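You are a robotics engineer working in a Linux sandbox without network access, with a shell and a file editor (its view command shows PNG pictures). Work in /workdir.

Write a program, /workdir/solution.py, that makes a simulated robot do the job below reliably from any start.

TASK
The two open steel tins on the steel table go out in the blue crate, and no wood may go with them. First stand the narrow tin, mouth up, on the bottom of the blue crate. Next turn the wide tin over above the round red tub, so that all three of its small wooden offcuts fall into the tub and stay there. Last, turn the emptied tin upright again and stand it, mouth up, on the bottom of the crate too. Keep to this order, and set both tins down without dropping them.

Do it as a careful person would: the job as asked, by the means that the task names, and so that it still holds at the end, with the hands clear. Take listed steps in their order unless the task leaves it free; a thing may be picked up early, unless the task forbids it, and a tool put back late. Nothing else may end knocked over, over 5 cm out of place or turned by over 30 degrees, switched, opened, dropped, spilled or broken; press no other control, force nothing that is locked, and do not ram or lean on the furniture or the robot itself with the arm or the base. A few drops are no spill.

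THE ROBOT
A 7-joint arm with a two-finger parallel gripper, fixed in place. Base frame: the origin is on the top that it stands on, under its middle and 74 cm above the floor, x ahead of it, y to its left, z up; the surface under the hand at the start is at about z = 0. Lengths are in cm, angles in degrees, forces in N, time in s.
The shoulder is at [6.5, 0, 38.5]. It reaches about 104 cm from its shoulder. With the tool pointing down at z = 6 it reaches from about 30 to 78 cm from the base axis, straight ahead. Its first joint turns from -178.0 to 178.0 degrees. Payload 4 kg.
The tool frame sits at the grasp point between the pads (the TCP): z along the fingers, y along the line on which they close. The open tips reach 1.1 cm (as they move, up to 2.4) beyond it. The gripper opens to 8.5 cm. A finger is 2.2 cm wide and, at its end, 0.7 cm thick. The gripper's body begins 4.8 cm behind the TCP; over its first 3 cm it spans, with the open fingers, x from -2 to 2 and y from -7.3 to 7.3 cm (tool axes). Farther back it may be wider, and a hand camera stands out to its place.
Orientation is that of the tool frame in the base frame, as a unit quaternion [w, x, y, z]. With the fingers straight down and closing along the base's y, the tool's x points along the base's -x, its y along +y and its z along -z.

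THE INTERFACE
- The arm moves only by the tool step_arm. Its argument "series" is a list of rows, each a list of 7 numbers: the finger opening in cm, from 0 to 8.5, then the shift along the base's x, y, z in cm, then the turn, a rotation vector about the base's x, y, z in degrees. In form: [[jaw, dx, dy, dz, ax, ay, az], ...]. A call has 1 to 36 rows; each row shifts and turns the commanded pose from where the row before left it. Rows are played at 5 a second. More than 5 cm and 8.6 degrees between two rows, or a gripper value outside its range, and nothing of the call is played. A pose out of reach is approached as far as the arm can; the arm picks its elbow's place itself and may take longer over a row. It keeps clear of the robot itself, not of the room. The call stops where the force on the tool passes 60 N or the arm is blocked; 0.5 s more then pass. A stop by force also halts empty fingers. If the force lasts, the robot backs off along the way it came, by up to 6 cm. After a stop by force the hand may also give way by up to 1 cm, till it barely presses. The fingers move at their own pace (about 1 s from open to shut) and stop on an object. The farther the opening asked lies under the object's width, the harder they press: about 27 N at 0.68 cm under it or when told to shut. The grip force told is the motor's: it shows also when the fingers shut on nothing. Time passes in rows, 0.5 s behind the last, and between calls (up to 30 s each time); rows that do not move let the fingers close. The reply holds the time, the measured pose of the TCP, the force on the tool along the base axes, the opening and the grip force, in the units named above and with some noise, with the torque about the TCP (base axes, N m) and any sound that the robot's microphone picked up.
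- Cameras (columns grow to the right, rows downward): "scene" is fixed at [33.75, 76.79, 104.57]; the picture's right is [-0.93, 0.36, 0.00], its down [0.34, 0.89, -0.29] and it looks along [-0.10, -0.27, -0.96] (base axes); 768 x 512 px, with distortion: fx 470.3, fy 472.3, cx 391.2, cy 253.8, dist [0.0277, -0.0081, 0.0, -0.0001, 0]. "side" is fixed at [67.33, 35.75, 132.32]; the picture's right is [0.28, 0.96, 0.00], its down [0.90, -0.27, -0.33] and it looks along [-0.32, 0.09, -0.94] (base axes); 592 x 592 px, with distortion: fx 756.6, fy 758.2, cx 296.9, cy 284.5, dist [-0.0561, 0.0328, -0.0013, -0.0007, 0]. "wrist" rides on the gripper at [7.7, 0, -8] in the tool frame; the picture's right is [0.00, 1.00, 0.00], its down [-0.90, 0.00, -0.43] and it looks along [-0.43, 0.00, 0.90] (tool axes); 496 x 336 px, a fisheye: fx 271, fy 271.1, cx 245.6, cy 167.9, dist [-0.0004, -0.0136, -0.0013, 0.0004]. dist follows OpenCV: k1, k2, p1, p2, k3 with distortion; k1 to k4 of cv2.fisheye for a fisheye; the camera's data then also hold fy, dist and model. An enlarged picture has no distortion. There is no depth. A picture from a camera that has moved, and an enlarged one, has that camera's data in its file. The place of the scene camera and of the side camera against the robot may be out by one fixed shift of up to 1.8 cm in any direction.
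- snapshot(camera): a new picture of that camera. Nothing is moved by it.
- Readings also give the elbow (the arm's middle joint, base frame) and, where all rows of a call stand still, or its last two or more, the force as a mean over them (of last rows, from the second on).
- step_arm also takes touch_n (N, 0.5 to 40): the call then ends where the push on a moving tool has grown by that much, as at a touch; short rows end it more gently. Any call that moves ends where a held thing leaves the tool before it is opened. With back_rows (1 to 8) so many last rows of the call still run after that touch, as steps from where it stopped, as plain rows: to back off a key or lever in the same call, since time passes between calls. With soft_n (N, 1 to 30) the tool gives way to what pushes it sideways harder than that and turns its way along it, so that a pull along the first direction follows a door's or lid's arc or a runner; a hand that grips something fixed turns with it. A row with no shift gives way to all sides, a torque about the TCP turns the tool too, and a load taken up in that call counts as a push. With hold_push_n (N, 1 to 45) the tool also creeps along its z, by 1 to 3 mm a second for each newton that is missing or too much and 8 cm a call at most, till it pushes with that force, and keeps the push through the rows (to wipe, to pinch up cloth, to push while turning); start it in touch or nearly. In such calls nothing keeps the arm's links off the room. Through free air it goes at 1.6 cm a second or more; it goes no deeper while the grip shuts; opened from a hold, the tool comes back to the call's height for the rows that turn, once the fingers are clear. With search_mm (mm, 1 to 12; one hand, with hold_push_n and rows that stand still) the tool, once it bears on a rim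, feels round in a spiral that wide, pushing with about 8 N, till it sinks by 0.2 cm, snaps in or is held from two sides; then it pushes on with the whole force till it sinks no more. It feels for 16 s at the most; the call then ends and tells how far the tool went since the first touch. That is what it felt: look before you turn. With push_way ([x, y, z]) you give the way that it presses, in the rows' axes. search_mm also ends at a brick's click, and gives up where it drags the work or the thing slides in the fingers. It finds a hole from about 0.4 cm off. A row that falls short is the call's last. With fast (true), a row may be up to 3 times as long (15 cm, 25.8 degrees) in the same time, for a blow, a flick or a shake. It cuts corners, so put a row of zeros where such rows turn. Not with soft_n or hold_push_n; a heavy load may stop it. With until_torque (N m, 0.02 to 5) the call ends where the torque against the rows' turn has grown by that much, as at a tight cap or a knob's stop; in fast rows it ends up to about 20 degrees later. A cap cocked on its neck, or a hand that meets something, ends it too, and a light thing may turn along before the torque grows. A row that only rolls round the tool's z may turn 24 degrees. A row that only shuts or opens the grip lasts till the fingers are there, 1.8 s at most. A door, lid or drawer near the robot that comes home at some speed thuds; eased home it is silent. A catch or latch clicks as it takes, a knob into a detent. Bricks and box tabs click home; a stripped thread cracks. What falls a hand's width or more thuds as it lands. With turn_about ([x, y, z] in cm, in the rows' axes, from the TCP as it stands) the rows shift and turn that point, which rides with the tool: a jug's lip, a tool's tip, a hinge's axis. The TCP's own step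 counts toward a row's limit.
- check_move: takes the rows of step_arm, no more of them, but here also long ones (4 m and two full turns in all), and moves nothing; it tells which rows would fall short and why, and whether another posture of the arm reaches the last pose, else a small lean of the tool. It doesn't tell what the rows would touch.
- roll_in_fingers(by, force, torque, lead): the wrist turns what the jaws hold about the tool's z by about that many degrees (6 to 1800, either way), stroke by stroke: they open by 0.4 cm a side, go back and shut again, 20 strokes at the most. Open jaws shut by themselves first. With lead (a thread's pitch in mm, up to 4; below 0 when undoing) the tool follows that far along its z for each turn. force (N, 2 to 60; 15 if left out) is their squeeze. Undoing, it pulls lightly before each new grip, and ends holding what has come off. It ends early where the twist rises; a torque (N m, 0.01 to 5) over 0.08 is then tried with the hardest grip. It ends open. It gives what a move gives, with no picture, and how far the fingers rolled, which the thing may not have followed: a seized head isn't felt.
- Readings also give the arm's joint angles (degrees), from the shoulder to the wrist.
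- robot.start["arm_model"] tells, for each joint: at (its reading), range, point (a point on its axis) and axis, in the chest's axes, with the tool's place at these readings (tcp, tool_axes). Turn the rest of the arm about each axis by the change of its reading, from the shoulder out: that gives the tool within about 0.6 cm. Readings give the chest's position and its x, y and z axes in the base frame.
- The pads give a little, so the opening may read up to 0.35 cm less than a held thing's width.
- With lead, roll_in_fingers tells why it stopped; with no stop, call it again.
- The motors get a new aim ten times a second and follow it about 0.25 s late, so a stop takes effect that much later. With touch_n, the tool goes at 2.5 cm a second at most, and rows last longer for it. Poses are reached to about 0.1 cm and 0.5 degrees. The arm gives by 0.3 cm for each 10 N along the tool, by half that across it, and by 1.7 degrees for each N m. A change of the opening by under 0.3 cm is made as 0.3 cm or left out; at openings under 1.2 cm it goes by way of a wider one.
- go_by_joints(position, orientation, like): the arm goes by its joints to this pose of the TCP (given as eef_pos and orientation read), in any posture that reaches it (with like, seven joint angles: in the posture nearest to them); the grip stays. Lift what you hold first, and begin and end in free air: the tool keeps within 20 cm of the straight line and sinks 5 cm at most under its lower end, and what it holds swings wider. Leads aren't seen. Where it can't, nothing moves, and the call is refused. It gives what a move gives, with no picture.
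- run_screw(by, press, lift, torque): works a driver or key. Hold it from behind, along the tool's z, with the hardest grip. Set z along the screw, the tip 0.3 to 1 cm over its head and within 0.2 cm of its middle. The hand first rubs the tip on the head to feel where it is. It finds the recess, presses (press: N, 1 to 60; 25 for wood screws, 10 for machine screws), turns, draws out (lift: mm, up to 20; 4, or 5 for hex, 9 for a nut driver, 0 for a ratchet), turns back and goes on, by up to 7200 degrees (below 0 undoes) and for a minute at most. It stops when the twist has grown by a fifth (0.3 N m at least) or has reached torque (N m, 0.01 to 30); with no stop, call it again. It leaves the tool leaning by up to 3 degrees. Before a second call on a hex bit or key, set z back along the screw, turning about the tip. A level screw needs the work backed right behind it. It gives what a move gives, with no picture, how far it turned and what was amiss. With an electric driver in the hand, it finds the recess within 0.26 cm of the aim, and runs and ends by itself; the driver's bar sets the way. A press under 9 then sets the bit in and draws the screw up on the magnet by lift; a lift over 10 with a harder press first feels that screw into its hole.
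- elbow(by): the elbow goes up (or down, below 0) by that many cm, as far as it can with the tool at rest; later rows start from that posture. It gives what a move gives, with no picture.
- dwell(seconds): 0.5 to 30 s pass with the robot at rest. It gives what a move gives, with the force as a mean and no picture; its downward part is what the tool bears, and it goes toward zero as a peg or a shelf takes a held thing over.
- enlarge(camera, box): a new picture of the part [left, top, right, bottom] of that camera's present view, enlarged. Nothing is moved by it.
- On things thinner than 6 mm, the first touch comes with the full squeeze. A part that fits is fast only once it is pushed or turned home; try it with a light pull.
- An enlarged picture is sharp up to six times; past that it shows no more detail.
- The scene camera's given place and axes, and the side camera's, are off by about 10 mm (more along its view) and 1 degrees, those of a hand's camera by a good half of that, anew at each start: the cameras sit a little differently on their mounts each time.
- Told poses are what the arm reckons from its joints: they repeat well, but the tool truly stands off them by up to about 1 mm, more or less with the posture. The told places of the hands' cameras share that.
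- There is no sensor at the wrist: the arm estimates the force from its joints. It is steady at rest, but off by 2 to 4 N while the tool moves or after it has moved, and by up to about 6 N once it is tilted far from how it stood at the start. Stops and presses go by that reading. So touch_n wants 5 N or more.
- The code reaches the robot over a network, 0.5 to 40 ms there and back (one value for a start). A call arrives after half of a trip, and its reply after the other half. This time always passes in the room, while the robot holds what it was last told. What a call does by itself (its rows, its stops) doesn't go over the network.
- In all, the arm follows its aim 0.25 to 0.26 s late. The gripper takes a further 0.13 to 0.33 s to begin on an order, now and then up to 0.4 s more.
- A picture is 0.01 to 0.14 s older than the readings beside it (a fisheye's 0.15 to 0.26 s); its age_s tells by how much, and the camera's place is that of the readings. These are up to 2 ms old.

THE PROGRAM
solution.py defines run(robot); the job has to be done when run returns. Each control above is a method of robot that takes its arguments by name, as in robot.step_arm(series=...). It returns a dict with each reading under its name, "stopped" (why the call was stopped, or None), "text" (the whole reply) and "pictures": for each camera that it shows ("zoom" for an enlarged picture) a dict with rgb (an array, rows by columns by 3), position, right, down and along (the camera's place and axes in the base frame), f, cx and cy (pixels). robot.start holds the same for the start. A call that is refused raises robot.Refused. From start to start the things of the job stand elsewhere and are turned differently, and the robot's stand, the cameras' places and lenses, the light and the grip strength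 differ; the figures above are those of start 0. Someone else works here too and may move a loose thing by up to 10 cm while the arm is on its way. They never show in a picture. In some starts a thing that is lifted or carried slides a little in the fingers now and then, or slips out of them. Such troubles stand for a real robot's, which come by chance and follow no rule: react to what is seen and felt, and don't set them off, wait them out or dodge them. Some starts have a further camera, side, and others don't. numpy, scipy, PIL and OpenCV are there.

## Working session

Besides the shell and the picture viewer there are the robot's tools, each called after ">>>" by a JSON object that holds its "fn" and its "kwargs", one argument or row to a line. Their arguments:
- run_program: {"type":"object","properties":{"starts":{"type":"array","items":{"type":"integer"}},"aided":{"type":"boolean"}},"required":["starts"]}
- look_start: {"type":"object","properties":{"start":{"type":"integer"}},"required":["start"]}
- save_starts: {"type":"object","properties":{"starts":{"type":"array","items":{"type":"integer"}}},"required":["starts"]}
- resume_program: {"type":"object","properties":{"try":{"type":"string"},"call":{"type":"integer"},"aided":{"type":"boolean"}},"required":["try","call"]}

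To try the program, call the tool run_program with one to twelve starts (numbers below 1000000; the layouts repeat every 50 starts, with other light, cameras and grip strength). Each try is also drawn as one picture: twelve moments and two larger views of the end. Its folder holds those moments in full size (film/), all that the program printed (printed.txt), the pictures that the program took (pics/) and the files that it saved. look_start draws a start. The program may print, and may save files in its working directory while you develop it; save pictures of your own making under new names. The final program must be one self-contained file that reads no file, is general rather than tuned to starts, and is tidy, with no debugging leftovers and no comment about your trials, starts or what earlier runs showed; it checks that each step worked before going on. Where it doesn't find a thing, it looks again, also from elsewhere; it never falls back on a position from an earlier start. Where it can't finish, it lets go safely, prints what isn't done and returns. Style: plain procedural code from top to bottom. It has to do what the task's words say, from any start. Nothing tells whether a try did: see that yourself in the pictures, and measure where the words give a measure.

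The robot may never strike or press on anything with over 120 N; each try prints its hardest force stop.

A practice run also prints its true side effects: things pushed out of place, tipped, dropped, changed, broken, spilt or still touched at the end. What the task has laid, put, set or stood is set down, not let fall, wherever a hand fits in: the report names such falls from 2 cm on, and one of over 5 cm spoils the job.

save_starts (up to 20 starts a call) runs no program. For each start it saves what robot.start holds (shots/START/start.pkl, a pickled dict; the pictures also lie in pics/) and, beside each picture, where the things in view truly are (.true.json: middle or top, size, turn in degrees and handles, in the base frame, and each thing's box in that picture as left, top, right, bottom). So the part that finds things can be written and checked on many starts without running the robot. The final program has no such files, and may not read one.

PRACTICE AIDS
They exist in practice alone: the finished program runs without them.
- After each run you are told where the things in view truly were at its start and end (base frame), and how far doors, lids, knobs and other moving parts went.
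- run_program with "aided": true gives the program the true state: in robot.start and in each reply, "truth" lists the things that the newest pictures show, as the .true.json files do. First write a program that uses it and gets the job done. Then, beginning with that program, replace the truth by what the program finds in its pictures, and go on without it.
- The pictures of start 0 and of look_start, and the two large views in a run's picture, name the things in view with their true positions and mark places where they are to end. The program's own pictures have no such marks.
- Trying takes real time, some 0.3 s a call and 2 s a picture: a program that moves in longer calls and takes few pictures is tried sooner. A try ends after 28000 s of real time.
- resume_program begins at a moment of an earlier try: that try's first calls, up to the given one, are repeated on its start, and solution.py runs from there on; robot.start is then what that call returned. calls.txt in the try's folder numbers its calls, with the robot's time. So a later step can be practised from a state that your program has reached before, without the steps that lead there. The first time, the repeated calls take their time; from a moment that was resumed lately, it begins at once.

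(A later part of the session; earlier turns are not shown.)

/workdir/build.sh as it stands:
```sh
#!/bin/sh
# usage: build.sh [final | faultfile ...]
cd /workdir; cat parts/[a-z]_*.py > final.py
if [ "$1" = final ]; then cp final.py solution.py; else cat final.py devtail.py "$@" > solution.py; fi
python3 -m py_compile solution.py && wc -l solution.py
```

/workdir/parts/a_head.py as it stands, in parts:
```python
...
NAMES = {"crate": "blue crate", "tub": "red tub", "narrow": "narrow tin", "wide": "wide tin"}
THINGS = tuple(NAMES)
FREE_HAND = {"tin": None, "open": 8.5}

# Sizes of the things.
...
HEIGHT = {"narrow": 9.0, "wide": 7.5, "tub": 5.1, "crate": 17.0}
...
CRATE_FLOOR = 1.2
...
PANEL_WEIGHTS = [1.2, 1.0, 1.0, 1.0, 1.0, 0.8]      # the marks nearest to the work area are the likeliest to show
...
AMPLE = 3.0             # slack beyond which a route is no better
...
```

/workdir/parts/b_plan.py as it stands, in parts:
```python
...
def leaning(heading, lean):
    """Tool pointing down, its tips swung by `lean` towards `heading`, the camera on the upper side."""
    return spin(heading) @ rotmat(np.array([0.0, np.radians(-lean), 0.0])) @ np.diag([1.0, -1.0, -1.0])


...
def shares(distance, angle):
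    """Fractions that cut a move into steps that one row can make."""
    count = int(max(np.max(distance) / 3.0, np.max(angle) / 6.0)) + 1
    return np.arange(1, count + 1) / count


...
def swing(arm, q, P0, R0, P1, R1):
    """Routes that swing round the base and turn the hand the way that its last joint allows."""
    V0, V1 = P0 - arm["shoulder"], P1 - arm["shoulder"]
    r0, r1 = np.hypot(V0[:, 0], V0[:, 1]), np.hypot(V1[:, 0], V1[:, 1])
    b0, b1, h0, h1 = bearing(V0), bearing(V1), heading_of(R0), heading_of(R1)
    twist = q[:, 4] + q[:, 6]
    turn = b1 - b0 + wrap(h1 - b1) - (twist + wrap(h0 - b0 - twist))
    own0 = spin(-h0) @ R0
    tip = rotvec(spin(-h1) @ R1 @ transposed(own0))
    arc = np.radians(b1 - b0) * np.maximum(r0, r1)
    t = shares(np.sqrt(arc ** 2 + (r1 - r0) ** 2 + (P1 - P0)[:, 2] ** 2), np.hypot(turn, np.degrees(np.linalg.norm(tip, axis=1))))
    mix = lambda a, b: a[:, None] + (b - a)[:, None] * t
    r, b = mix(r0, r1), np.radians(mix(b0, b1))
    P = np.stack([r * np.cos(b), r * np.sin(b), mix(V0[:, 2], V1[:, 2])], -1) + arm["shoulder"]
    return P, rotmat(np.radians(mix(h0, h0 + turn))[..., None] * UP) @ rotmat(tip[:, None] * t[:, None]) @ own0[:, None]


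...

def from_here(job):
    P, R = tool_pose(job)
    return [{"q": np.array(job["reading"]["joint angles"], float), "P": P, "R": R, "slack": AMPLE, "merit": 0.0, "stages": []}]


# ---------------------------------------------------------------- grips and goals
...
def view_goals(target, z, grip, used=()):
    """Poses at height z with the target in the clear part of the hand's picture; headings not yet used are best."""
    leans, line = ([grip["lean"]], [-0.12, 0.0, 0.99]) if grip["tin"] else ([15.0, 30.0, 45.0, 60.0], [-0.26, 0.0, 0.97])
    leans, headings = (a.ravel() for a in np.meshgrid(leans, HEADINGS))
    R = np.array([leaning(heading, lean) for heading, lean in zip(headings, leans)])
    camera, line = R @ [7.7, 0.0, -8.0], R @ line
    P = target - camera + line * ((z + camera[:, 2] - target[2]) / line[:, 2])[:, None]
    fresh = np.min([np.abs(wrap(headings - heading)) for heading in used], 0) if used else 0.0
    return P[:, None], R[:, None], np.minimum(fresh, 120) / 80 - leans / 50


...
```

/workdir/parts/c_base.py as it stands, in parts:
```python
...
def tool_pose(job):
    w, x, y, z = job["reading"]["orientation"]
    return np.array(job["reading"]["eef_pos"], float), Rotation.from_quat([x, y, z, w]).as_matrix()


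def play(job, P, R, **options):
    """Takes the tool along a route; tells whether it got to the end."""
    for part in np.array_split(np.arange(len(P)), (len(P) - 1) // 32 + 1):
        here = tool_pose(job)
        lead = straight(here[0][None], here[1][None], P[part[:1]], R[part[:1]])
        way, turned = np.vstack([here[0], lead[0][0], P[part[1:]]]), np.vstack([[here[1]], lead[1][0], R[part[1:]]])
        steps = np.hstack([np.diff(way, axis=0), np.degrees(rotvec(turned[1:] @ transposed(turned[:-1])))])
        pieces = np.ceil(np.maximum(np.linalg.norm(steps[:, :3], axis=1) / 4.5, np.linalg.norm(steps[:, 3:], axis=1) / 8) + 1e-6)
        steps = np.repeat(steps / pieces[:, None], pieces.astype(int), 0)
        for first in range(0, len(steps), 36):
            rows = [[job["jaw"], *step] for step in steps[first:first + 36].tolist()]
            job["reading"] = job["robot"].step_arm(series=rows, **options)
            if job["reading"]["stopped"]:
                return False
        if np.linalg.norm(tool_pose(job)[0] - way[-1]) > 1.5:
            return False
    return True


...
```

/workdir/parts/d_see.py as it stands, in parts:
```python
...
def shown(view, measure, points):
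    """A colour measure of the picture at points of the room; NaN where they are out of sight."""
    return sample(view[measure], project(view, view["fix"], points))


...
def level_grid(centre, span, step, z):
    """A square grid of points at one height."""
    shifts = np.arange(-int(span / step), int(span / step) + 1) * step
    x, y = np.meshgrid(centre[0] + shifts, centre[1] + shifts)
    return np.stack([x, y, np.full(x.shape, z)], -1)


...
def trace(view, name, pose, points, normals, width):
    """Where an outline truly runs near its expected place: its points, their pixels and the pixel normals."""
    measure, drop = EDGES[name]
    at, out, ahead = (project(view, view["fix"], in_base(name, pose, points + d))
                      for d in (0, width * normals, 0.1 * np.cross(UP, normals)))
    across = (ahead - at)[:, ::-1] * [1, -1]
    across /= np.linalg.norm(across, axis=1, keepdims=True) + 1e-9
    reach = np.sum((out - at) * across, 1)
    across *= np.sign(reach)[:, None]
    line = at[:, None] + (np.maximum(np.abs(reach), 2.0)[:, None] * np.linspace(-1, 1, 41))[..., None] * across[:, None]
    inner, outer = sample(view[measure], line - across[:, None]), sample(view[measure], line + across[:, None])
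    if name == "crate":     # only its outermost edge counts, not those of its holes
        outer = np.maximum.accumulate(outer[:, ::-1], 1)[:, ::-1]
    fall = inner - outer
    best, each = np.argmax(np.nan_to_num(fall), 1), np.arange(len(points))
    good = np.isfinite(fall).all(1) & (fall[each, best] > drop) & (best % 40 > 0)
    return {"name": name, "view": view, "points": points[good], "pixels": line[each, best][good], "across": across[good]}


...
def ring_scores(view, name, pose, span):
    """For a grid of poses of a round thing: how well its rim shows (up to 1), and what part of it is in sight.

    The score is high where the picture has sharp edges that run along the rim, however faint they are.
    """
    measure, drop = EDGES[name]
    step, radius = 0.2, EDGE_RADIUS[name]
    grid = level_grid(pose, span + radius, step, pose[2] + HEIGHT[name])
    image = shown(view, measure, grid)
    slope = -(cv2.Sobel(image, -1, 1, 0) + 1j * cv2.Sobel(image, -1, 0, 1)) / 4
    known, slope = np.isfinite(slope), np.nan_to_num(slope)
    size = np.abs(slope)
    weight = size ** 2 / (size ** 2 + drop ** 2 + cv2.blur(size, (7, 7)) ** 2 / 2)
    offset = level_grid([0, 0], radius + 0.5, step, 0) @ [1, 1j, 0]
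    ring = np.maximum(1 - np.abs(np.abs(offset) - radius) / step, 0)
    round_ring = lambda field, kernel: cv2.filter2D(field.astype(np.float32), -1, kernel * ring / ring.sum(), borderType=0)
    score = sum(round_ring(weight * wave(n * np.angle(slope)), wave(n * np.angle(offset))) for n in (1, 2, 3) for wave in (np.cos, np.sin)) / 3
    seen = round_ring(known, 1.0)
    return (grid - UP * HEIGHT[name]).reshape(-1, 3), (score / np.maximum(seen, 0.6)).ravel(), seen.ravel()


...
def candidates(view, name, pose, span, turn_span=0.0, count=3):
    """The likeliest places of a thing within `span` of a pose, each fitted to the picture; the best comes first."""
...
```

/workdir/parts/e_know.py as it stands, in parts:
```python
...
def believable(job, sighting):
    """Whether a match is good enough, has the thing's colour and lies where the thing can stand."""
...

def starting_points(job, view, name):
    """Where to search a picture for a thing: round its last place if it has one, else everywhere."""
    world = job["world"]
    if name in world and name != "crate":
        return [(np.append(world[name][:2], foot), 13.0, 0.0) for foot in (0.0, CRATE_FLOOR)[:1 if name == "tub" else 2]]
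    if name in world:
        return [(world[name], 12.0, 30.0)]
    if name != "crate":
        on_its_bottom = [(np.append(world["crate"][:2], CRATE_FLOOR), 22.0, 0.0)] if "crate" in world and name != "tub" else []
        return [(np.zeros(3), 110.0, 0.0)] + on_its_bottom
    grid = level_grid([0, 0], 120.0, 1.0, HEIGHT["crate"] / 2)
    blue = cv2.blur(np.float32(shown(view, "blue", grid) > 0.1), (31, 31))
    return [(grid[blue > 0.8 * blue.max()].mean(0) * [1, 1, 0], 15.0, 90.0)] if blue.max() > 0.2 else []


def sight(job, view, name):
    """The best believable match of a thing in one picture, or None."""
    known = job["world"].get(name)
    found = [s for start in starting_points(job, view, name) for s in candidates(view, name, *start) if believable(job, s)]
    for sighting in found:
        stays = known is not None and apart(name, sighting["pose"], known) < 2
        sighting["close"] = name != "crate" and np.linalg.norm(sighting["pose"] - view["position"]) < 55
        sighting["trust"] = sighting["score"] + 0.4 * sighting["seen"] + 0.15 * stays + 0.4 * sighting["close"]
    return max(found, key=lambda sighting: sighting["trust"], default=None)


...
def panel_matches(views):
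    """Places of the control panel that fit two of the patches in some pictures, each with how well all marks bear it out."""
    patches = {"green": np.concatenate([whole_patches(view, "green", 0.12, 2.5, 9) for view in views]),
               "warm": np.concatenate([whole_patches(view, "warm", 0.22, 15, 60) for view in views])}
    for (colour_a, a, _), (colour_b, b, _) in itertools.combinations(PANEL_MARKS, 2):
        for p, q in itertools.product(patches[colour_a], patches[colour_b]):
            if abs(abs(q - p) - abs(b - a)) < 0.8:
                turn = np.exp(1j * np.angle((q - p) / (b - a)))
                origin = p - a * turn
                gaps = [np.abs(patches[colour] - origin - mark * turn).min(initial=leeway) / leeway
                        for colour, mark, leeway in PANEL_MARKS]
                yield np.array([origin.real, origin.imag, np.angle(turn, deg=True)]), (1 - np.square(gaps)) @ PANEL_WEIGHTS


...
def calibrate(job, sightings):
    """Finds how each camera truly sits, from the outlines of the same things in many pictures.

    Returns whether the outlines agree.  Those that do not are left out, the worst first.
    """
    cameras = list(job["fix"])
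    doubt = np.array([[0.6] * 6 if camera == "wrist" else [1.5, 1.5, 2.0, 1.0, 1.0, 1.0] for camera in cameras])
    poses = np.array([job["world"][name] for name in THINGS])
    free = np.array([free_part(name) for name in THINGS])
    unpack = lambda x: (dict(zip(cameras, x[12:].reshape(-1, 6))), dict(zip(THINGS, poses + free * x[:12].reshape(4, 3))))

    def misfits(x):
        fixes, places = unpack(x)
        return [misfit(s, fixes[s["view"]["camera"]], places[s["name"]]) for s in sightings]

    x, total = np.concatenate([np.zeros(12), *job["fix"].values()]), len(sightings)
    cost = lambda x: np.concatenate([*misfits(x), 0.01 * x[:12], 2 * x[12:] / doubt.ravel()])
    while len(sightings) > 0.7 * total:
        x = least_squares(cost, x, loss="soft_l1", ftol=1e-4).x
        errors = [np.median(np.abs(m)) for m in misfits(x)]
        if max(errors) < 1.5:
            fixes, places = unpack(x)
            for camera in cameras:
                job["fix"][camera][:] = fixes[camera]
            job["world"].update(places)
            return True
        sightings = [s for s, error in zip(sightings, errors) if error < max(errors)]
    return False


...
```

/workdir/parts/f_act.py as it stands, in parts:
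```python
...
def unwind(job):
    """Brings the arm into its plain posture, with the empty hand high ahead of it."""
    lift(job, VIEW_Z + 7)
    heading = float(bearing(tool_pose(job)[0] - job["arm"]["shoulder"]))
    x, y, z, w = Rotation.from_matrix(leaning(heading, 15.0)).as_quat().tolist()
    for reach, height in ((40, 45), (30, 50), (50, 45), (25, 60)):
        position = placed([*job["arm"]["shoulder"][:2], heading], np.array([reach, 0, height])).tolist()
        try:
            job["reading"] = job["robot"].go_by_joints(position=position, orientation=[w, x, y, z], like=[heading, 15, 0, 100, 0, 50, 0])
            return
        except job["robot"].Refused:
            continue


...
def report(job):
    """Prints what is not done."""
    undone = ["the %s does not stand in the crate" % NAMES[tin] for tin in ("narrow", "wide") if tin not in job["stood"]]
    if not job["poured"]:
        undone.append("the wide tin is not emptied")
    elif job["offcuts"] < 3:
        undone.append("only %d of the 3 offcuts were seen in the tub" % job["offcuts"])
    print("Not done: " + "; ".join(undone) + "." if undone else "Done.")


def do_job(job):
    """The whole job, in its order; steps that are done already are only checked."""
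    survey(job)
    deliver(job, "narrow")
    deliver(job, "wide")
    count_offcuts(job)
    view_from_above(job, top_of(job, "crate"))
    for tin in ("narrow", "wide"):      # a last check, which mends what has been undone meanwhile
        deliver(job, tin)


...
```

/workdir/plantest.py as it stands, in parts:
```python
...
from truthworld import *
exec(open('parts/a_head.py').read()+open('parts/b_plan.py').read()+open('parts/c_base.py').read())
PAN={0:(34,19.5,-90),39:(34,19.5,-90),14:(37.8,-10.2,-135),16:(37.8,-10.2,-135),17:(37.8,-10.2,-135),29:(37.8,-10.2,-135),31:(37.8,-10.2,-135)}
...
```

```bash
cd /workdir && python3 - <<'EOF'
def sub(p,*pairs):
    s=open(p).read()
    for a,b in pairs:
        assert s.count(a)==1,(p,a)
        s=s.replace(a,b)
    open(p,'w').write(s)
sub('parts/b_plan.py',
('''    arc = np.radians(b1 - b0) * np.maximum(r0, r1)
    t = shares(np.sqrt(arc ** 2 + (r1 - r0) ** 2 + (P1 - P0)[:, 2] ** 2), np.hypot(turn, np.degrees(np.linalg.norm(tip, axis=1))))
''','''    length = np.linalg.norm([np.radians(b1 - b0) * np.maximum(r0, r1), r1 - r0, (P1 - P0)[:, 2]], axis=0)
    t = shares(length, np.hypot(turn, np.degrees(np.linalg.norm(tip, axis=1))))
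'''),
('''def from_here(job):
    P, R = tool_pose(job)
    return [{"q": np.array(job["reading"]["joint angles"], float), "P": P, "R": R, "slack": AMPLE, "merit": 0.0, "stages": []}]
''','''def from_here(job):
    """The plan with no stages yet, in a list."""
    q, (P, R) = np.array(job["reading"]["joint angles"], float), tool_pose(job)
    return [{"q": q, "P": P, "R": R, "slack": AMPLE, "merit": 0.0, "stages": []}]
'''),
('''    leans, line = ([grip["lean"]], [-0.12, 0.0, 0.99]) if grip["tin"] else ([15.0, 30.0, 45.0, 60.0], [-0.26, 0.0, 0.97])
''','''    leans = [grip["lean"]] if grip["tin"] else [15.0, 30.0, 45.0, 60.0]
    line = [-0.12, 0.0, 0.99] if grip["tin"] else [-0.26, 0.0, 0.97]
'''))
sub('parts/c_base.py',
('''        pieces = np.ceil(np.maximum(np.linalg.norm(steps[:, :3], axis=1) / 4.5, np.linalg.norm(steps[:, 3:], axis=1) / 8) + 1e-6)
''','''        pieces = np.floor((np.linalg.norm(steps.reshape(-1, 2, 3), axis=2) / [4.5, 8.0]).max(1)) + 1
'''))
sub('parts/d_see.py',
('''    return {"name": name, "view": view, "points": points[good], "pixels": line[each, best][good], "across": across[good]}
''','''    pixels = line[each, best]
    return {"name": name, "view": view, "points": points[good], "pixels": pixels[good], "across": across[good]}
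'''),
('''    round_ring = lambda field, kernel: cv2.filter2D(field.astype(np.float32), -1, kernel * ring / ring.sum(), borderType=0)
    score = sum(round_ring(weight * wave(n * np.angle(slope)), wave(n * np.angle(offset))) for n in (1, 2, 3) for wave in (np.cos, np.sin)) / 3
    seen = round_ring(known, 1.0)
''','''    ring /= ring.sum()
    seen = cv2.filter2D(np.float32(known), -1, ring, borderType=cv2.BORDER_CONSTANT)
    score = np.zeros_like(seen)
    for n, wave in itertools.product((1, 2, 3), (np.cos, np.sin)):
        field, kernel = weight * wave(n * np.angle(slope)), ring * wave(n * np.angle(offset))
        score += cv2.filter2D(np.float32(field), -1, kernel, borderType=cv2.BORDER_CONSTANT) / 3
'''))
s=open('parts/e_know.py').read()
old=s[s.index('def starting_points'):s.index('def sight(job')]
sub('parts/e_know.py',
(old,'''def starting_points(job, view, name):
    """Where to search a picture for a thing (pose, span, span of turn): round its last place, or else everywhere."""
    world = job["world"]
    if name == "crate" and name in world:
        return [(world[name], 12.0, 30.0)]
    if name == "crate":
        grid = level_grid([0, 0], 120.0, 1.0, HEIGHT["crate"] / 2)
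        blue = cv2.blur(np.float32(shown(view, "blue", grid) > 0.1), (31, 31))
        return [(grid[blue > 0.8 * blue.max()].mean(0) * [1, 1, 0], 15.0, 90.0)] if blue.max() > 0.2 else []
    feet = [0.0, CRATE_FLOOR] if name != "tub" and "crate" in world else [0.0]
    if name in world:
        return [(np.append(world[name][:2], foot), 13.0, 0.0) for foot in feet]
    return [(np.zeros(3), 110.0, 0.0)] + [(np.append(world["crate"][:2], foot), 22.0, 0.0) for foot in feet[1:]]


'''),
('''    found = [s for start in starting_points(job, view, name) for s in candidates(view, name, *start) if believable(job, s)]
''','''    found = [s for start in starting_points(job, view, name) for s in candidates(view, name, *start)]
    found = [s for s in found if believable(job, s)]
'''),
('"""Places of the control panel that fit two of the patches in some pictures, each with how well all marks bear it out."""','"""Places of the control panel that fit two patches of some pictures, each with the support of all its marks."""'),
('''                yield np.array([origin.real, origin.imag, np.angle(turn, deg=True)]), (1 - np.square(gaps)) @ PANEL_WEIGHTS
''','''                frame = np.array([origin.real, origin.imag, np.angle(turn, deg=True)])
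                yield frame, (1 - np.square(gaps)) @ PANEL_WEIGHTS
'''),
('''    unpack = lambda x: (dict(zip(cameras, x[12:].reshape(-1, 6))), dict(zip(THINGS, poses + free * x[:12].reshape(4, 3))))

''','''
    def unpack(x):
        return dict(zip(cameras, x[12:].reshape(-1, 6))), dict(zip(THINGS, poses + free * x[:12].reshape(4, 3)))

'''))
sub('parts/f_act.py',
('''    x, y, z, w = Rotation.from_matrix(leaning(heading, 15.0)).as_quat().tolist()
''','''    orientation = np.roll(Rotation.from_matrix(leaning(heading, 15.0)).as_quat(), 1).tolist()
    posture = [heading, 15, 0, 100, 0, 50, 0]
'''),
('orientation=[w, x, y, z], like=[heading, 15, 0, 100, 0, 50, 0])','orientation=orientation, like=posture)'),
('''    undone = ["the %s does not stand in the crate" % NAMES[tin] for tin in ("narrow", "wide") if tin not in job["stood"]]
''','''    undone = ["the %s does not stand in the crate" % NAMES[tin] for tin in TINS if tin not in job["stood"]]
'''),
('''    for tin in ("narrow", "wide"):      # a last''','''    for tin in TINS:        # a last'''))
sub('parts/a_head.py',('THINGS = tuple(NAMES)\n','THINGS = tuple(NAMES)\nTINS = ("narrow", "wide")\n'))
EOF
./build.sh final; awk 'length>120{print FILENAME":"FNR": "$0}' parts/*.py; grep -n "^# -----" -B3 solution.py | grep -v "^--" | head -60; export OMP_NUM_THREADS=1 OPENBLAS_NUM_THREADS=1; timeout 500 python3 replay.py x 'runs/021_start9001*' 'runs/021_start90029'
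```

```text
1182 solution.py
42-LEAST = 0.6             # slack under which a route is not taken
43-
44-
45:# ---------------------------------------------------------------- geometry
93-    return np.column_stack([radius * np.cos(a), radius * np.sin(a), np.full(count, z)])
94-
95-
96:# ---------------------------------------------------------------- model of the arm
156-    return np.vstack([side, side * [1, -1, 1, 1], middle])
157-
158-
159:# ---------------------------------------------------------------- room around the hand
227-    return np.where(leaving, AMPLE, slack).min(1)
228-
229-
230:# ---------------------------------------------------------------- routes
303-    return [{"q": q, "P": P, "R": R, "slack": AMPLE, "merit": 0.0, "stages": []}]
304-
305-
306:# ---------------------------------------------------------------- grips and goals
432-    return best
433-
434-
435:# ---------------------------------------------------------------- moving
483-    job["reading"] = job["robot"].step_arm(series=[[opening, 0, 0, 0, 0, 0, 0]] * 3)
484-
485-
486:# ---------------------------------------------------------------- pictures
554-    return np.stack([x, y, np.full(x.shape, z)], -1)
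555-
556-
557:# ---------------------------------------------------------------- outlines of things
691-    return values[np.isfinite(values)]
692-
693-
694:# ---------------------------------------------------------------- keeping track of things
897-    cores = max(cv2.connectedComponents(np.uint8(depth > least))[0] - 1 for least in (0.45, 0.6))
898-    return max(int(np.ceil(areas[areas > 1.5] / OFFCUT_AREA).sum()), cores)
899-
900:# ---------------------------------------------------------------- getting a view
979-    note_panel(job, views)
980-
981-
982:# ---------------------------------------------------------------- handling a tin
start90017  True cal [0.3 0.2 0.1 0.1] worst [0.3 0.2 0.1 0.1] moved 0.4 [ 1.4  0.7  0.9  0.4 -1.2 -0.4]
start90018  True cal [0.6 0.  0.1 0.1] worst [0.6 0.3 0.2 0.2] moved 0.3 [-1.   1.1  0.5 -0.2  0.2  0.9]
start90029  True cal [0.3 0.1 0.1 0.1] worst [0.3 0.1 0.3 0.2] moved 0.5 [-3.5 -1.5 -0.  -1.1  1.6 -0.4]
```

```bash
cd /workdir && tail -5 parts/e_know.py && echo >> parts/e_know.py && ./build.sh final && wc -l solution.py && cat solution.py | sed -n 1,420p
```

```text
    pale = np.uint8((shown(view, "red", grid) < 0.12) & (np.linalg.norm((grid - pose)[..., :2], axis=-1) < radius))
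    areas = cv2.connectedComponentsWithStats(pale)[2][1:, cv2.CC_STAT_AREA] * step ** 2
    depth = cv2.distanceTransform(pale, cv2.DIST_L2, 5) * step
    cores = max(cv2.connectedComponents(np.uint8(depth > least))[0] - 1 for least in (0.45, 0.6))
    return max(int(np.ceil(areas[areas > 1.5] / OFFCUT_AREA).sum()), cores)
1183 solution.py
1183 solution.py
"""Stand the narrow tin in the crate, empty the wide tin into the tub, stand it in the crate too.

Lengths are in cm and angles in degrees, in the robot's base frame.  A pose is a position and a
rotation matrix; a route is an array of each.  All that is known is kept in one dict, `job`.
"""
import itertools

import cv2
import numpy as np
from scipy.optimize import least_squares
from scipy.spatial.transform import Rotation

UP = np.array([0.0, 0.0, 1.0])
NAMES = {"crate": "blue crate", "tub": "red tub", "narrow": "narrow tin", "wide": "wide tin"}
THINGS = tuple(NAMES)
TINS = ("narrow", "wide")
FREE_HAND = {"tin": None, "open": 8.5}

# Sizes of the things.
RADIUS = {"narrow": 3.5, "wide": 5.0, "tub": 6.2}
HEIGHT = {"narrow": 9.0, "wide": 7.5, "tub": 5.1, "crate": 17.0}
CRATE_OUTSIDE = np.array([20.0, 15.0])
CRATE_INSIDE = np.array([18.1, 13.1])
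CRATE_FLOOR = 1.2
OFFCUT_AREA = 9.0       # the most that one offcut covers, seen from above
# Key desk, display and conduit of the control panel as boxes (low corner, high corner).  Their
# frame has its origin under the first green key and its x along the row of keys.
PANEL_BOXES = [((-4.5, -5, -50), (39.5, 15, 10.5)), ((-2, 5, -50), (39.5, 15, 14)),
               ((-4.5, 15, -50), (39.5, 23, 27)), ((6, 16, 0), (17, 36, 300))]
# Its green keys and yellow plates: colour, place in that frame as x + iy, and how far off they may seem.
PANEL_MARKS = [("green", 0, 1.5), ("green", 7, 1.5), ("green", 14, 1.5), ("green", 21, 1.5),
               ("warm", 2.2 + 9.4j, 4.0), ("warm", 30.6 + 9.3j, 4.0)]
PANEL_WEIGHTS = [1.2, 1.0, 1.0, 1.0, 1.0, 0.8]      # the marks nearest to the work area are the likeliest to show
PANEL_MARKS_Z = 9.5
# The robot's own plate, column and camera post.
STAND_BOXES = [((-12, -20, -50), (12.5, 20, 10)), ((1, -5, 0), (11, 5, 44)), ((-9, 11, 0), (-3, 18, 300))]

VIEW_Z = 33.0           # height of the TCP for a look from above
OVERVIEW_Z = 55.0       # and for a look over the whole table
CARRY_Z = 30.0          # height of the TCP at which a held tin clears the crate
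AMPLE = 3.0             # slack beyond which a route is no better
LEAST = 0.6             # slack under which a route is not taken


# ---------------------------------------------------------------- geometry

def spin(angle):
    """Rotation about the vertical."""
    return Rotation.from_rotvec(np.multiply.outer(angle, UP), degrees=True).as_matrix()


def wrap(angle):
    return (angle + 180.0) % 360.0 - 180.0


def bearing(v):
    return np.degrees(np.arctan2(v[..., 1], v[..., 0]))


def rotvec(R):
    return Rotation.from_matrix(R.reshape(-1, 3, 3)).as_rotvec().reshape(R.shape[:-1])


def rotmat(v):
    return Rotation.from_rotvec(v.reshape(-1, 3)).as_matrix().reshape(v.shape + (3,))


def transposed(R):
    return np.swapaxes(R, -1, -2)


def leaning(heading, lean):
    """Tool pointing down, its tips swung by `lean` towards `heading`, the camera on the upper side."""
    return spin(heading) @ rotmat(np.array([0.0, np.radians(-lean), 0.0])) @ np.diag([1.0, -1.0, -1.0])


def heading_of(R):
    return bearing(R[..., 1]) + 90.0


def placed(frame, points):
    """Points of a thing that stands at frame = (x, y, turn), in the base frame."""
    return points @ spin(frame[2]).T + [frame[0], frame[1], 0.0]


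def within(frame, points):
    """Points of the base frame, in the frame of a thing that stands at (x, y, turn)."""
    return (points - [frame[0], frame[1], 0.0]) @ spin(frame[2])


def circle(radius, z, count):
    a = np.arange(count) * 2 * np.pi / count
    return np.column_stack([radius * np.cos(a), radius * np.sin(a), np.full(count, z)])


# ---------------------------------------------------------------- model of the arm

def read_arm(start):
    """The arm's joint points and axes with all joints at zero."""
    model = start["arm_model"]
    chest = np.array(start["chest axes"], float)
    points = np.array(model["point"] + [model["tcp"]]) @ chest + start["chest position"]
    axes = np.array(model["axis"]) @ chest
    axes /= np.linalg.norm(axes, axis=1, keepdims=True)
    tool = (np.array(model["tool_axes"]) @ chest).T
    for j, angle in enumerate(model["at"]):
        R = rotmat(-np.radians(angle) * axes[j])
        points[j + 1:] = (points[j + 1:] - points[j]) @ R.T + points[j]
        axes[j + 1:] = axes[j + 1:] @ R.T
        tool = R @ tool
    length = lambda a, b: np.linalg.norm(points[a] - points[b])
    return {"points": points, "axes": axes, "tool": tool, "range": np.array(model["range"]),
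            "skew": np.array([np.cross(np.eye(3), a) for a in axes]),
            "shoulder": np.append(points[0, :2], points[1, 2]),
            "reach": length(1, 3) + length(3, 5), "hand": length(5, 7)}


def forward(arm, q):
    """Joint points (the last is the TCP), joint axes and tool rotation for rows of joint angles."""
    sin, cos = np.sin(np.radians(q))[..., None, None], np.cos(np.radians(q))[..., None, None]
    turns = np.eye(3) + sin * arm["skew"] + (1 - cos) * (arm["skew"] @ arm["skew"])
    points, axes, R = [np.tile(arm["points"][0], (len(q), 1))], [], np.eye(3)
    for j in range(7):
        R = R @ turns[:, j]
        axes.append(R @ arm["axes"][j])
        points.append(points[j] + R @ (arm["points"][j + 1] - arm["points"][j]))
    return np.stack(points, 1), np.stack(axes, 1), R @ arm["tool"]


def follow(arm, q, P, R):
    """Joint angles and joint points along routes, taken with the least joint motion as the arm does."""
    angles, places = [], []
    points, axes, tool = forward(arm, q)
    for k in range(P.shape[1]):
        J = np.concatenate([np.cross(axes, points[:, 7:] - points[:, :7]) / 100, axes], 2)
        turn = np.cross(transposed(tool), transposed(R[:, k])).sum(1) / 2
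        error = np.concatenate([(P[:, k] - points[:, 7]) / 100, turn], 1)
        step = J @ np.linalg.solve(transposed(J) @ J + 2e-5 * np.eye(6), error[..., None])
        q = q + np.degrees(step[..., 0])
        points, axes, tool = forward(arm, q)
        angles.append(q)
        places.append(points)
    return np.stack(angles, 1), np.stack(places, 1)


def hand_balls(opening):
    """Balls (x, y, z, radius) in the tool frame that cover the hand and its camera."""
    half = opening / 2
    tip = np.sqrt(5.75 ** 2 - (half - 0.57) ** 2) - 3.3
    knuckle = np.array([0, half + 1.7, tip - 4.7, 1.5])
    link = np.array([0, 5.0 + 0.12 * opening, -6.3 - 0.24 * opening, 1.4])
    side = np.array([(0, half + 0.4, tip - 0.9, 1.2), (0, half + 0.4, tip - 2.7, 1.2), knuckle,
                     (knuckle + link) / 2, link, (0, 2.2, -7, 2.2), (5.7, 2.8, -15.3, 2.3)])
    middle = [(0, 0, z, 4.0) for z in (-11.5, -14, -16.5, -19, -21.5, -24)]
    middle += [(0, 0, -27.5, 5.0), (0, 0, -31, 5.8), (-4, 0, -10.2, 2.7), (8.1, 0, -10, 2.6), (5.7, 0, -15.3, 2.3)]
    return np.vstack([side, side * [1, -1, 1, 1], middle])


# ---------------------------------------------------------------- room around the hand

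def box_distance(points, low, high):
    d = np.maximum(np.subtract(low, points), np.subtract(points, high))
    outside = np.maximum(d, 0)
    return np.sqrt(np.einsum("...i,...i", outside, outside))


def free_space(world, points, ignore=()):
    """Distance from points to the nearest known thing."""
    d = np.full(points.shape[:-1], np.inf) if "table" in ignore else points[..., 2].copy()
    if "crate" in world:
        x, y, z = np.moveaxis(np.abs(within(world["crate"], points)), -1, 0)
        inward = np.minimum(CRATE_INSIDE[0] - x, CRATE_INSIDE[1] - y)
        outward = np.hypot(np.maximum(x - CRATE_OUTSIDE[0], 0), np.maximum(y - CRATE_OUTSIDE[1], 0))
        d = np.minimum(d, np.hypot(np.maximum(inward, outward), np.maximum(z - HEIGHT["crate"], 0)))
    for name in RADIUS:
        if name in world and name not in ignore:
            x, y, foot = world[name]
            across = np.hypot(points[..., 0] - x, points[..., 1] - y) - RADIUS[name]
            d = np.minimum(d, np.hypot(np.maximum(across, 0), np.maximum(points[..., 2] - foot - HEIGHT[name], 0)))
    if "panel" in world:
        local = within(world["panel"], points)
        for low, high in PANEL_BOXES:
            d = np.minimum(d, box_distance(local, low, high))
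    return d


def tin_edges(grip, margin, count):
    """Points round the mouth and the foot of a gripped tin, in the tool frame."""
    rings = np.vstack([circle(RADIUS[grip["tin"]] + margin, z, count) for z in (0.0, -HEIGHT[grip["tin"]])])
    return grip["rim"] + rings @ grip["axes"].T


def pose_slack(job, P, R, grip, held):
    """How far poses keep the hand, and the tin if it is held, from things and from the end of reach."""
    arm, world = job["arm"], job["world"]
    balls = hand_balls(grip["open"])
    centres = P[..., None, :] + balls[:, :3] @ transposed(R)
    slack = (free_space(world, centres, [grip["tin"]]) - balls[:, 3]).min(-1)
    if held:
        rings = P[..., None, :] + tin_edges(grip, 0.0, 12) @ transposed(R)
        slack = np.minimum(slack, free_space(world, rings, [grip["tin"], "table"]).min(-1) + 0.5)
    stretch = np.linalg.norm(P - arm["hand"] * R[..., 2] - arm["shoulder"], axis=-1)
    return np.minimum(slack, np.minimum(1.5 * (arm["reach"] - stretch), (stretch - 24) / 2))


def arm_slack(job, q, P, R):
    """How far the joints and the arm's links stay from their limits along routes; also the joint angles."""
    arm = job["arm"]
    angles, points = follow(arm, q, P, R)
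    margin = np.minimum(angles - arm["range"][:, 0], arm["range"][:, 1] - angles).min(-1)
    slack = np.minimum(np.minimum(margin, angles[..., 1] + 10) / 5, (points[:, :, 3, 2] - 24) / 4)
    slack = np.minimum(slack, 5 - 2 * np.linalg.norm(points[:, :, 7] - P, axis=-1))
    elbow, wrist, shoulder = (points[:, ::2, None, j] for j in (3, 5, 1))
    along = np.linspace(0, 1, 5)[:, None]
    links = np.concatenate([elbow + (wrist - elbow) * along, elbow + (shoulder - elbow) * along[1:] * 0.6], 2)
    room = free_space(job["world"], links)
    for low, high in STAND_BOXES:
        room = np.minimum(room, box_distance(links, low, high))
    slack[:, ::2] = np.minimum(slack[:, ::2], room.min(2) - 5.5)
    return slack, angles


def least_slack(slack):
    """The least slack along routes.  A tight spot at the start is forgiven while the route leaves it."""
    first = slack[:, :2].min(1, keepdims=True)
    leaving = (slack > first - 0.3) & (np.arange(slack.shape[1]) < 10)
    return np.where(leaving, AMPLE, slack).min(1)


# ---------------------------------------------------------------- routes

def shares(distance, angle):
    """Fractions that cut a move into steps that one row can make."""
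    count = int(max(np.max(distance) / 3.0, np.max(angle) / 6.0)) + 1
    return np.arange(1, count + 1) / count


def straight(P0, R0, P1, R1):
    """Straight routes between rows of poses."""
    turn = rotvec(R1 @ transposed(R0))
    t = shares(np.linalg.norm(P1 - P0, axis=1), np.degrees(np.linalg.norm(turn, axis=1)))[:, None]
    return P0[:, None] + (P1 - P0)[:, None] * t, rotmat(turn[:, None] * t) @ R0[:, None]


def swing(arm, q, P0, R0, P1, R1):
    """Routes that swing round the base and turn the hand the way that its last joint allows."""
    V0, V1 = P0 - arm["shoulder"], P1 - arm["shoulder"]
    r0, r1 = np.hypot(V0[:, 0], V0[:, 1]), np.hypot(V1[:, 0], V1[:, 1])
    b0, b1, h0, h1 = bearing(V0), bearing(V1), heading_of(R0), heading_of(R1)
    twist = q[:, 4] + q[:, 6]
    turn = b1 - b0 + wrap(h1 - b1) - (twist + wrap(h0 - b0 - twist))
    own0 = spin(-h0) @ R0
    tip = rotvec(spin(-h1) @ R1 @ transposed(own0))
    length = np.linalg.norm([np.radians(b1 - b0) * np.maximum(r0, r1), r1 - r0, (P1 - P0)[:, 2]], axis=0)
    t = shares(length, np.hypot(turn, np.degrees(np.linalg.norm(tip, axis=1))))
    mix = lambda a, b: a[:, None] + (b - a)[:, None] * t
    r, b = mix(r0, r1), np.radians(mix(b0, b1))
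    P = np.stack([r * np.cos(b), r * np.sin(b), mix(V0[:, 2], V1[:, 2])], -1) + arm["shoulder"]
    return P, rotmat(np.radians(mix(h0, h0 + turn))[..., None] * UP) @ rotmat(tip[:, None] * t[:, None]) @ own0[:, None]


def joined(*routes):
    return np.concatenate([r[0] for r in routes], 1), np.concatenate([r[1] for r in routes], 1)


def transfer(arm, q, P0, R0, P1, R1):
    """Routes that rise to the height of their goals and swing across to them."""
    above = np.column_stack([P0[:, :2], np.maximum(P0[:, 2], P1[:, 2])])
    return joined(straight(P0, R0, above, R0), swing(arm, q, above, R0, P1, R1))


def extend(job, plans, goals, grip, held):
    """Extends plans by one more stage and keeps the best few that differ.

    `goals` are alternative routes (P, R, worth) for the stage; each is reached by a transfer.
    """
    GP, GR, worth = goals
    own = np.minimum(pose_slack(job, GP[:, ::-2], GR[:, ::-2], grip, held).min(1), AMPLE)
    usable = [g for g in np.argsort(-(own + worth), kind="stable")[:140] if own[g] > LEAST]
    if not plans or not usable:
        return []
    i, g = (a.ravel() for a in np.meshgrid(np.arange(len(plans)), usable))
    q, P0, R0, slack, merit = (np.array([plan[key] for plan in plans])[i] for key in ("q", "P", "R", "slack", "merit"))
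    way = transfer(job["arm"], q, P0, R0, GP[g, 0], GR[g, 0])
    P, R = joined(way, (GP[g, 1:], GR[g, 1:])) if GP.shape[1] > 1 else way
    along, angles = arm_slack(job, q, P, R)
    steps = way[0].shape[1]
    along[:, :steps] = np.minimum(along[:, :steps], pose_slack(job, *way, grip, held))
    slack = np.minimum(np.minimum(slack, own[g]), least_slack(along))
    merit = merit + worth[g] - np.linalg.norm(np.diff(angles, axis=1), axis=2).sum(1) / 1000
    kept = []
    for n in np.argsort(-(slack + merit)):
        alike = any(np.linalg.norm(angles[n, -1] - plan["q"]) < 30 for plan in kept)
        if slack[n] > LEAST and not alike and len(kept) < 4:
            kept.append({"q": angles[n, -1], "P": P[n, -1], "R": R[n, -1], "slack": slack[n], "merit": merit[n],
                         "stages": plans[i[n]]["stages"] + [(GP[g[n]], GR[g[n]])]})
    return kept


def from_here(job):
    """The plan with no stages yet, in a list."""
    q, (P, R) = np.array(job["reading"]["joint angles"], float), tool_pose(job)
    return [{"q": q, "P": P, "R": R, "slack": AMPLE, "merit": 0.0, "stages": []}]


# ---------------------------------------------------------------- grips and goals

HEADINGS = np.arange(-180.0, 180.0, 12.0)


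def make_grip(tin, side, lean):
    """A way to hold a tin: round its outside (side 0), or by its wall on either side of the hand (1, -1).

    "rim" is the middle of the tin's mouth and "axes" the tin's own frame, both in the tool frame.
    """
    axes = leaning(0.0, lean).T
    grip = {"tin": tin, "side": side, "lean": lean, "axes": axes}
    if side == 0:
        return dict(grip, open=8.5, width=2 * RADIUS[tin], rim=axes @ [0, 0, 2.2])
    depth = 1.4 * (np.cos(np.radians(lean)) - np.sin(np.radians(lean))) - 0.15
    rim = [np.sin(np.radians(lean)), side * (RADIUS[tin] - 0.2), depth]
    return dict(grip, open=0.6 * RADIUS[tin] + 0.3, width=0.7, rim=axes @ rim)


def grips_for(tin):
    """The grips for a tin, the preferred ones first.  The wide tin needs a leaning hand to be poured."""
    if tin == "wide":
        return [[make_grip(tin, side, lean) for side in (1, -1)] for lean in (40, 34, 46, 28)]
    round_it = [[make_grip(tin, 0, lean)] for lean in (15, 25, 5, 35, 45, 52, 58, 64)]
    return round_it + [[make_grip(tin, side, lean) for side in (1, -1)] for lean in (10, 25, 35, 45)]


def upright_poses(grip, foot, heading):
    """Poses of the hand that have the gripped tin upright with its foot at `foot`."""
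    R = spin(heading) @ grip["axes"].T
    return foot + UP * HEIGHT[grip["tin"]] - R @ grip["rim"], R


def descents(P, R):
    """Routes straight down to poses from the carrying height."""
    above = np.column_stack([P[:, :2], np.full(len(P), CARRY_Z)])
    return joined((above[:, None], R[:, None]), straight(above, R, P, R))


def view_goals(target, z, grip, used=()):
    """Poses at height z with the target in the clear part of the hand's picture; headings not yet used are best."""
    leans = [grip["lean"]] if grip["tin"] else [15.0, 30.0, 45.0, 60.0]
    line = [-0.12, 0.0, 0.99] if grip["tin"] else [-0.26, 0.0, 0.97]
    leans, headings = (a.ravel() for a in np.meshgrid(leans, HEADINGS))
    R = np.array([leaning(heading, lean) for heading, lean in zip(headings, leans)])
    camera, line = R @ [7.7, 0.0, -8.0], R @ line
    P = target - camera + line * ((z + camera[:, 2] - target[2]) / line[:, 2])[:, None]
    fresh = np.min([np.abs(wrap(headings - heading)) for heading in used], 0) if used else 0.0
    return P[:, None], R[:, None], np.minimum(fresh, 120) / 80 - leans / 50


def pick_goals(job, grip, headings=HEADINGS):
    return *descents(*upright_poses(grip, job["world"][grip["tin"]], headings)), np.zeros(len(headings))


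def pour_route(grip, tilts, slant, twist, start_z):
    """A route that rolls the tin over, the pinched wall upward and the lowest lip just above a tub at the origin.

    `slant` is how far round the tin the pinch stays from the top when the offcuts slide out, and
    `twist` how far the hand's heading is from its final one at the start.  Also returns by how much
    the route had to be raised there to keep the hand off the tub and the table.
    """
    t = np.radians(tilts)[:, None]
    high = np.radians(np.interp(tilts, [0, 40, 95, 150], [80, 80, slant, 0.6 * slant]))
    rising = np.column_stack([-np.cos(high), -grip["side"] * np.sin(high), np.zeros(len(t))])
    tin = rotmat(np.cross(rising, UP) * t)
    tin = spin(np.interp(tilts, [0, 90], [twist, 0]) - bearing(tin @ grip["axes"][2])) @ tin
    R = tin @ grip["axes"].T
    lip = R @ grip["rim"] - RADIUS["wide"] * np.einsum("kij,kj->ki", tin, rising)
    outward = np.einsum("kij,kj->ki", tin, UP * np.sin(t) - rising * np.cos(t))
    P = outward * np.interp(tilts, [0, 80], [3, -2.5])[:, None] - lip
    P[:, 2] += HEIGHT["tub"] + 1.6 + HEIGHT["wide"] * np.maximum(np.cos(t[:, 0]), 0)
    balls = hand_balls(grip["open"])
    centres = P[:, None] + balls[:, :3] @ transposed(R)
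    over_tub = np.hypot(centres[..., 0], centres[..., 1]) < RADIUS["tub"] + balls[:, 3] + 2
    raised = (balls[:, 3] + 2.6 + HEIGHT["tub"] * over_tub - centres[..., 2]).max(1)
    P[:, 2] += np.maximum.accumulate(np.maximum(raised, 0))
    P[:, 2] = np.maximum(P[:, 2], np.interp(tilts, [0, 45, 90], [start_z, start_z, 10]))
    return P, R, max(raised[np.searchsorted(tilts, 120)], 0)


def pour_goals(job, grip, tilt):
    """Ways to turn the tin over by `tilt` above the tub and upright again."""
    goals = []
    turns = spin(HEADINGS)[:, None]
    for slant, twist, start_z in itertools.product((40, 20, 65), (0, -40, 40), (17.0, CARRY_Z)):
        P, R, raised = pour_route(grip, np.linspace(0, tilt, 31), slant, twist, start_z)
        P, R = np.concatenate([P, P[-2::-1] + UP]), np.concatenate([R, R[-2::-1]])
        worth = (tilt - 150) / 30 - 0.3 * raised - abs(slant - 40) / 100 - abs(twist) / 400 - start_z / 200
        goals.append((job["world"]["tub"] + (turns @ P[..., None])[..., 0], turns @ R, np.full(len(HEADINGS), worth)))
    return [np.concatenate(part) for part in zip(*goals)]


def place_goals(job, grip):
    """For each heading a spot on the crate's bottom; the narrow tin leaves the middle to the wide one."""
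    room = CRATE_INSIDE - RADIUS[grip["tin"]] - 1.5
    x, y = np.meshgrid(np.linspace(-room[0], room[0], 17), np.linspace(-room[1], room[1], 11))
    spots = placed(job["world"]["crate"], np.column_stack([x.ravel(), y.ravel(), np.full(x.size, CRATE_FLOOR)]))
    P, R = upright_poses(grip, spots[:, None], HEADINGS)
    slack = pose_slack(job, P, R, grip, True)
    worth = np.hypot(x, y).ravel() / 15 if grip["tin"] == "narrow" else np.zeros(x.size)
    best = np.argmax(np.minimum(slack, AMPLE) + 0.02 * slack + worth[:, None], 0)
    return *descents(P[best, np.arange(len(HEADINGS))], R), worth[best]


def plan_carry(job, plans, grip):
    """Extends plans that end with a tin in the hand to the end of that tin's errand."""
    if plans and grip["tin"] == "wide" and not job["poured"]:
        pours = extend(job, plans, pour_goals(job, grip, 150.0), grip, True)
        if not pours or pours[0]["slack"] < 1.5:
            pours += extend(job, plans, pour_goals(job, grip, 137.0), grip, True)
        plans = sorted(pours, key=lambda plan: -plan["slack"] - plan["merit"])[:4]
    return plans and extend(job, plans, place_goals(job, grip), grip, True)
```

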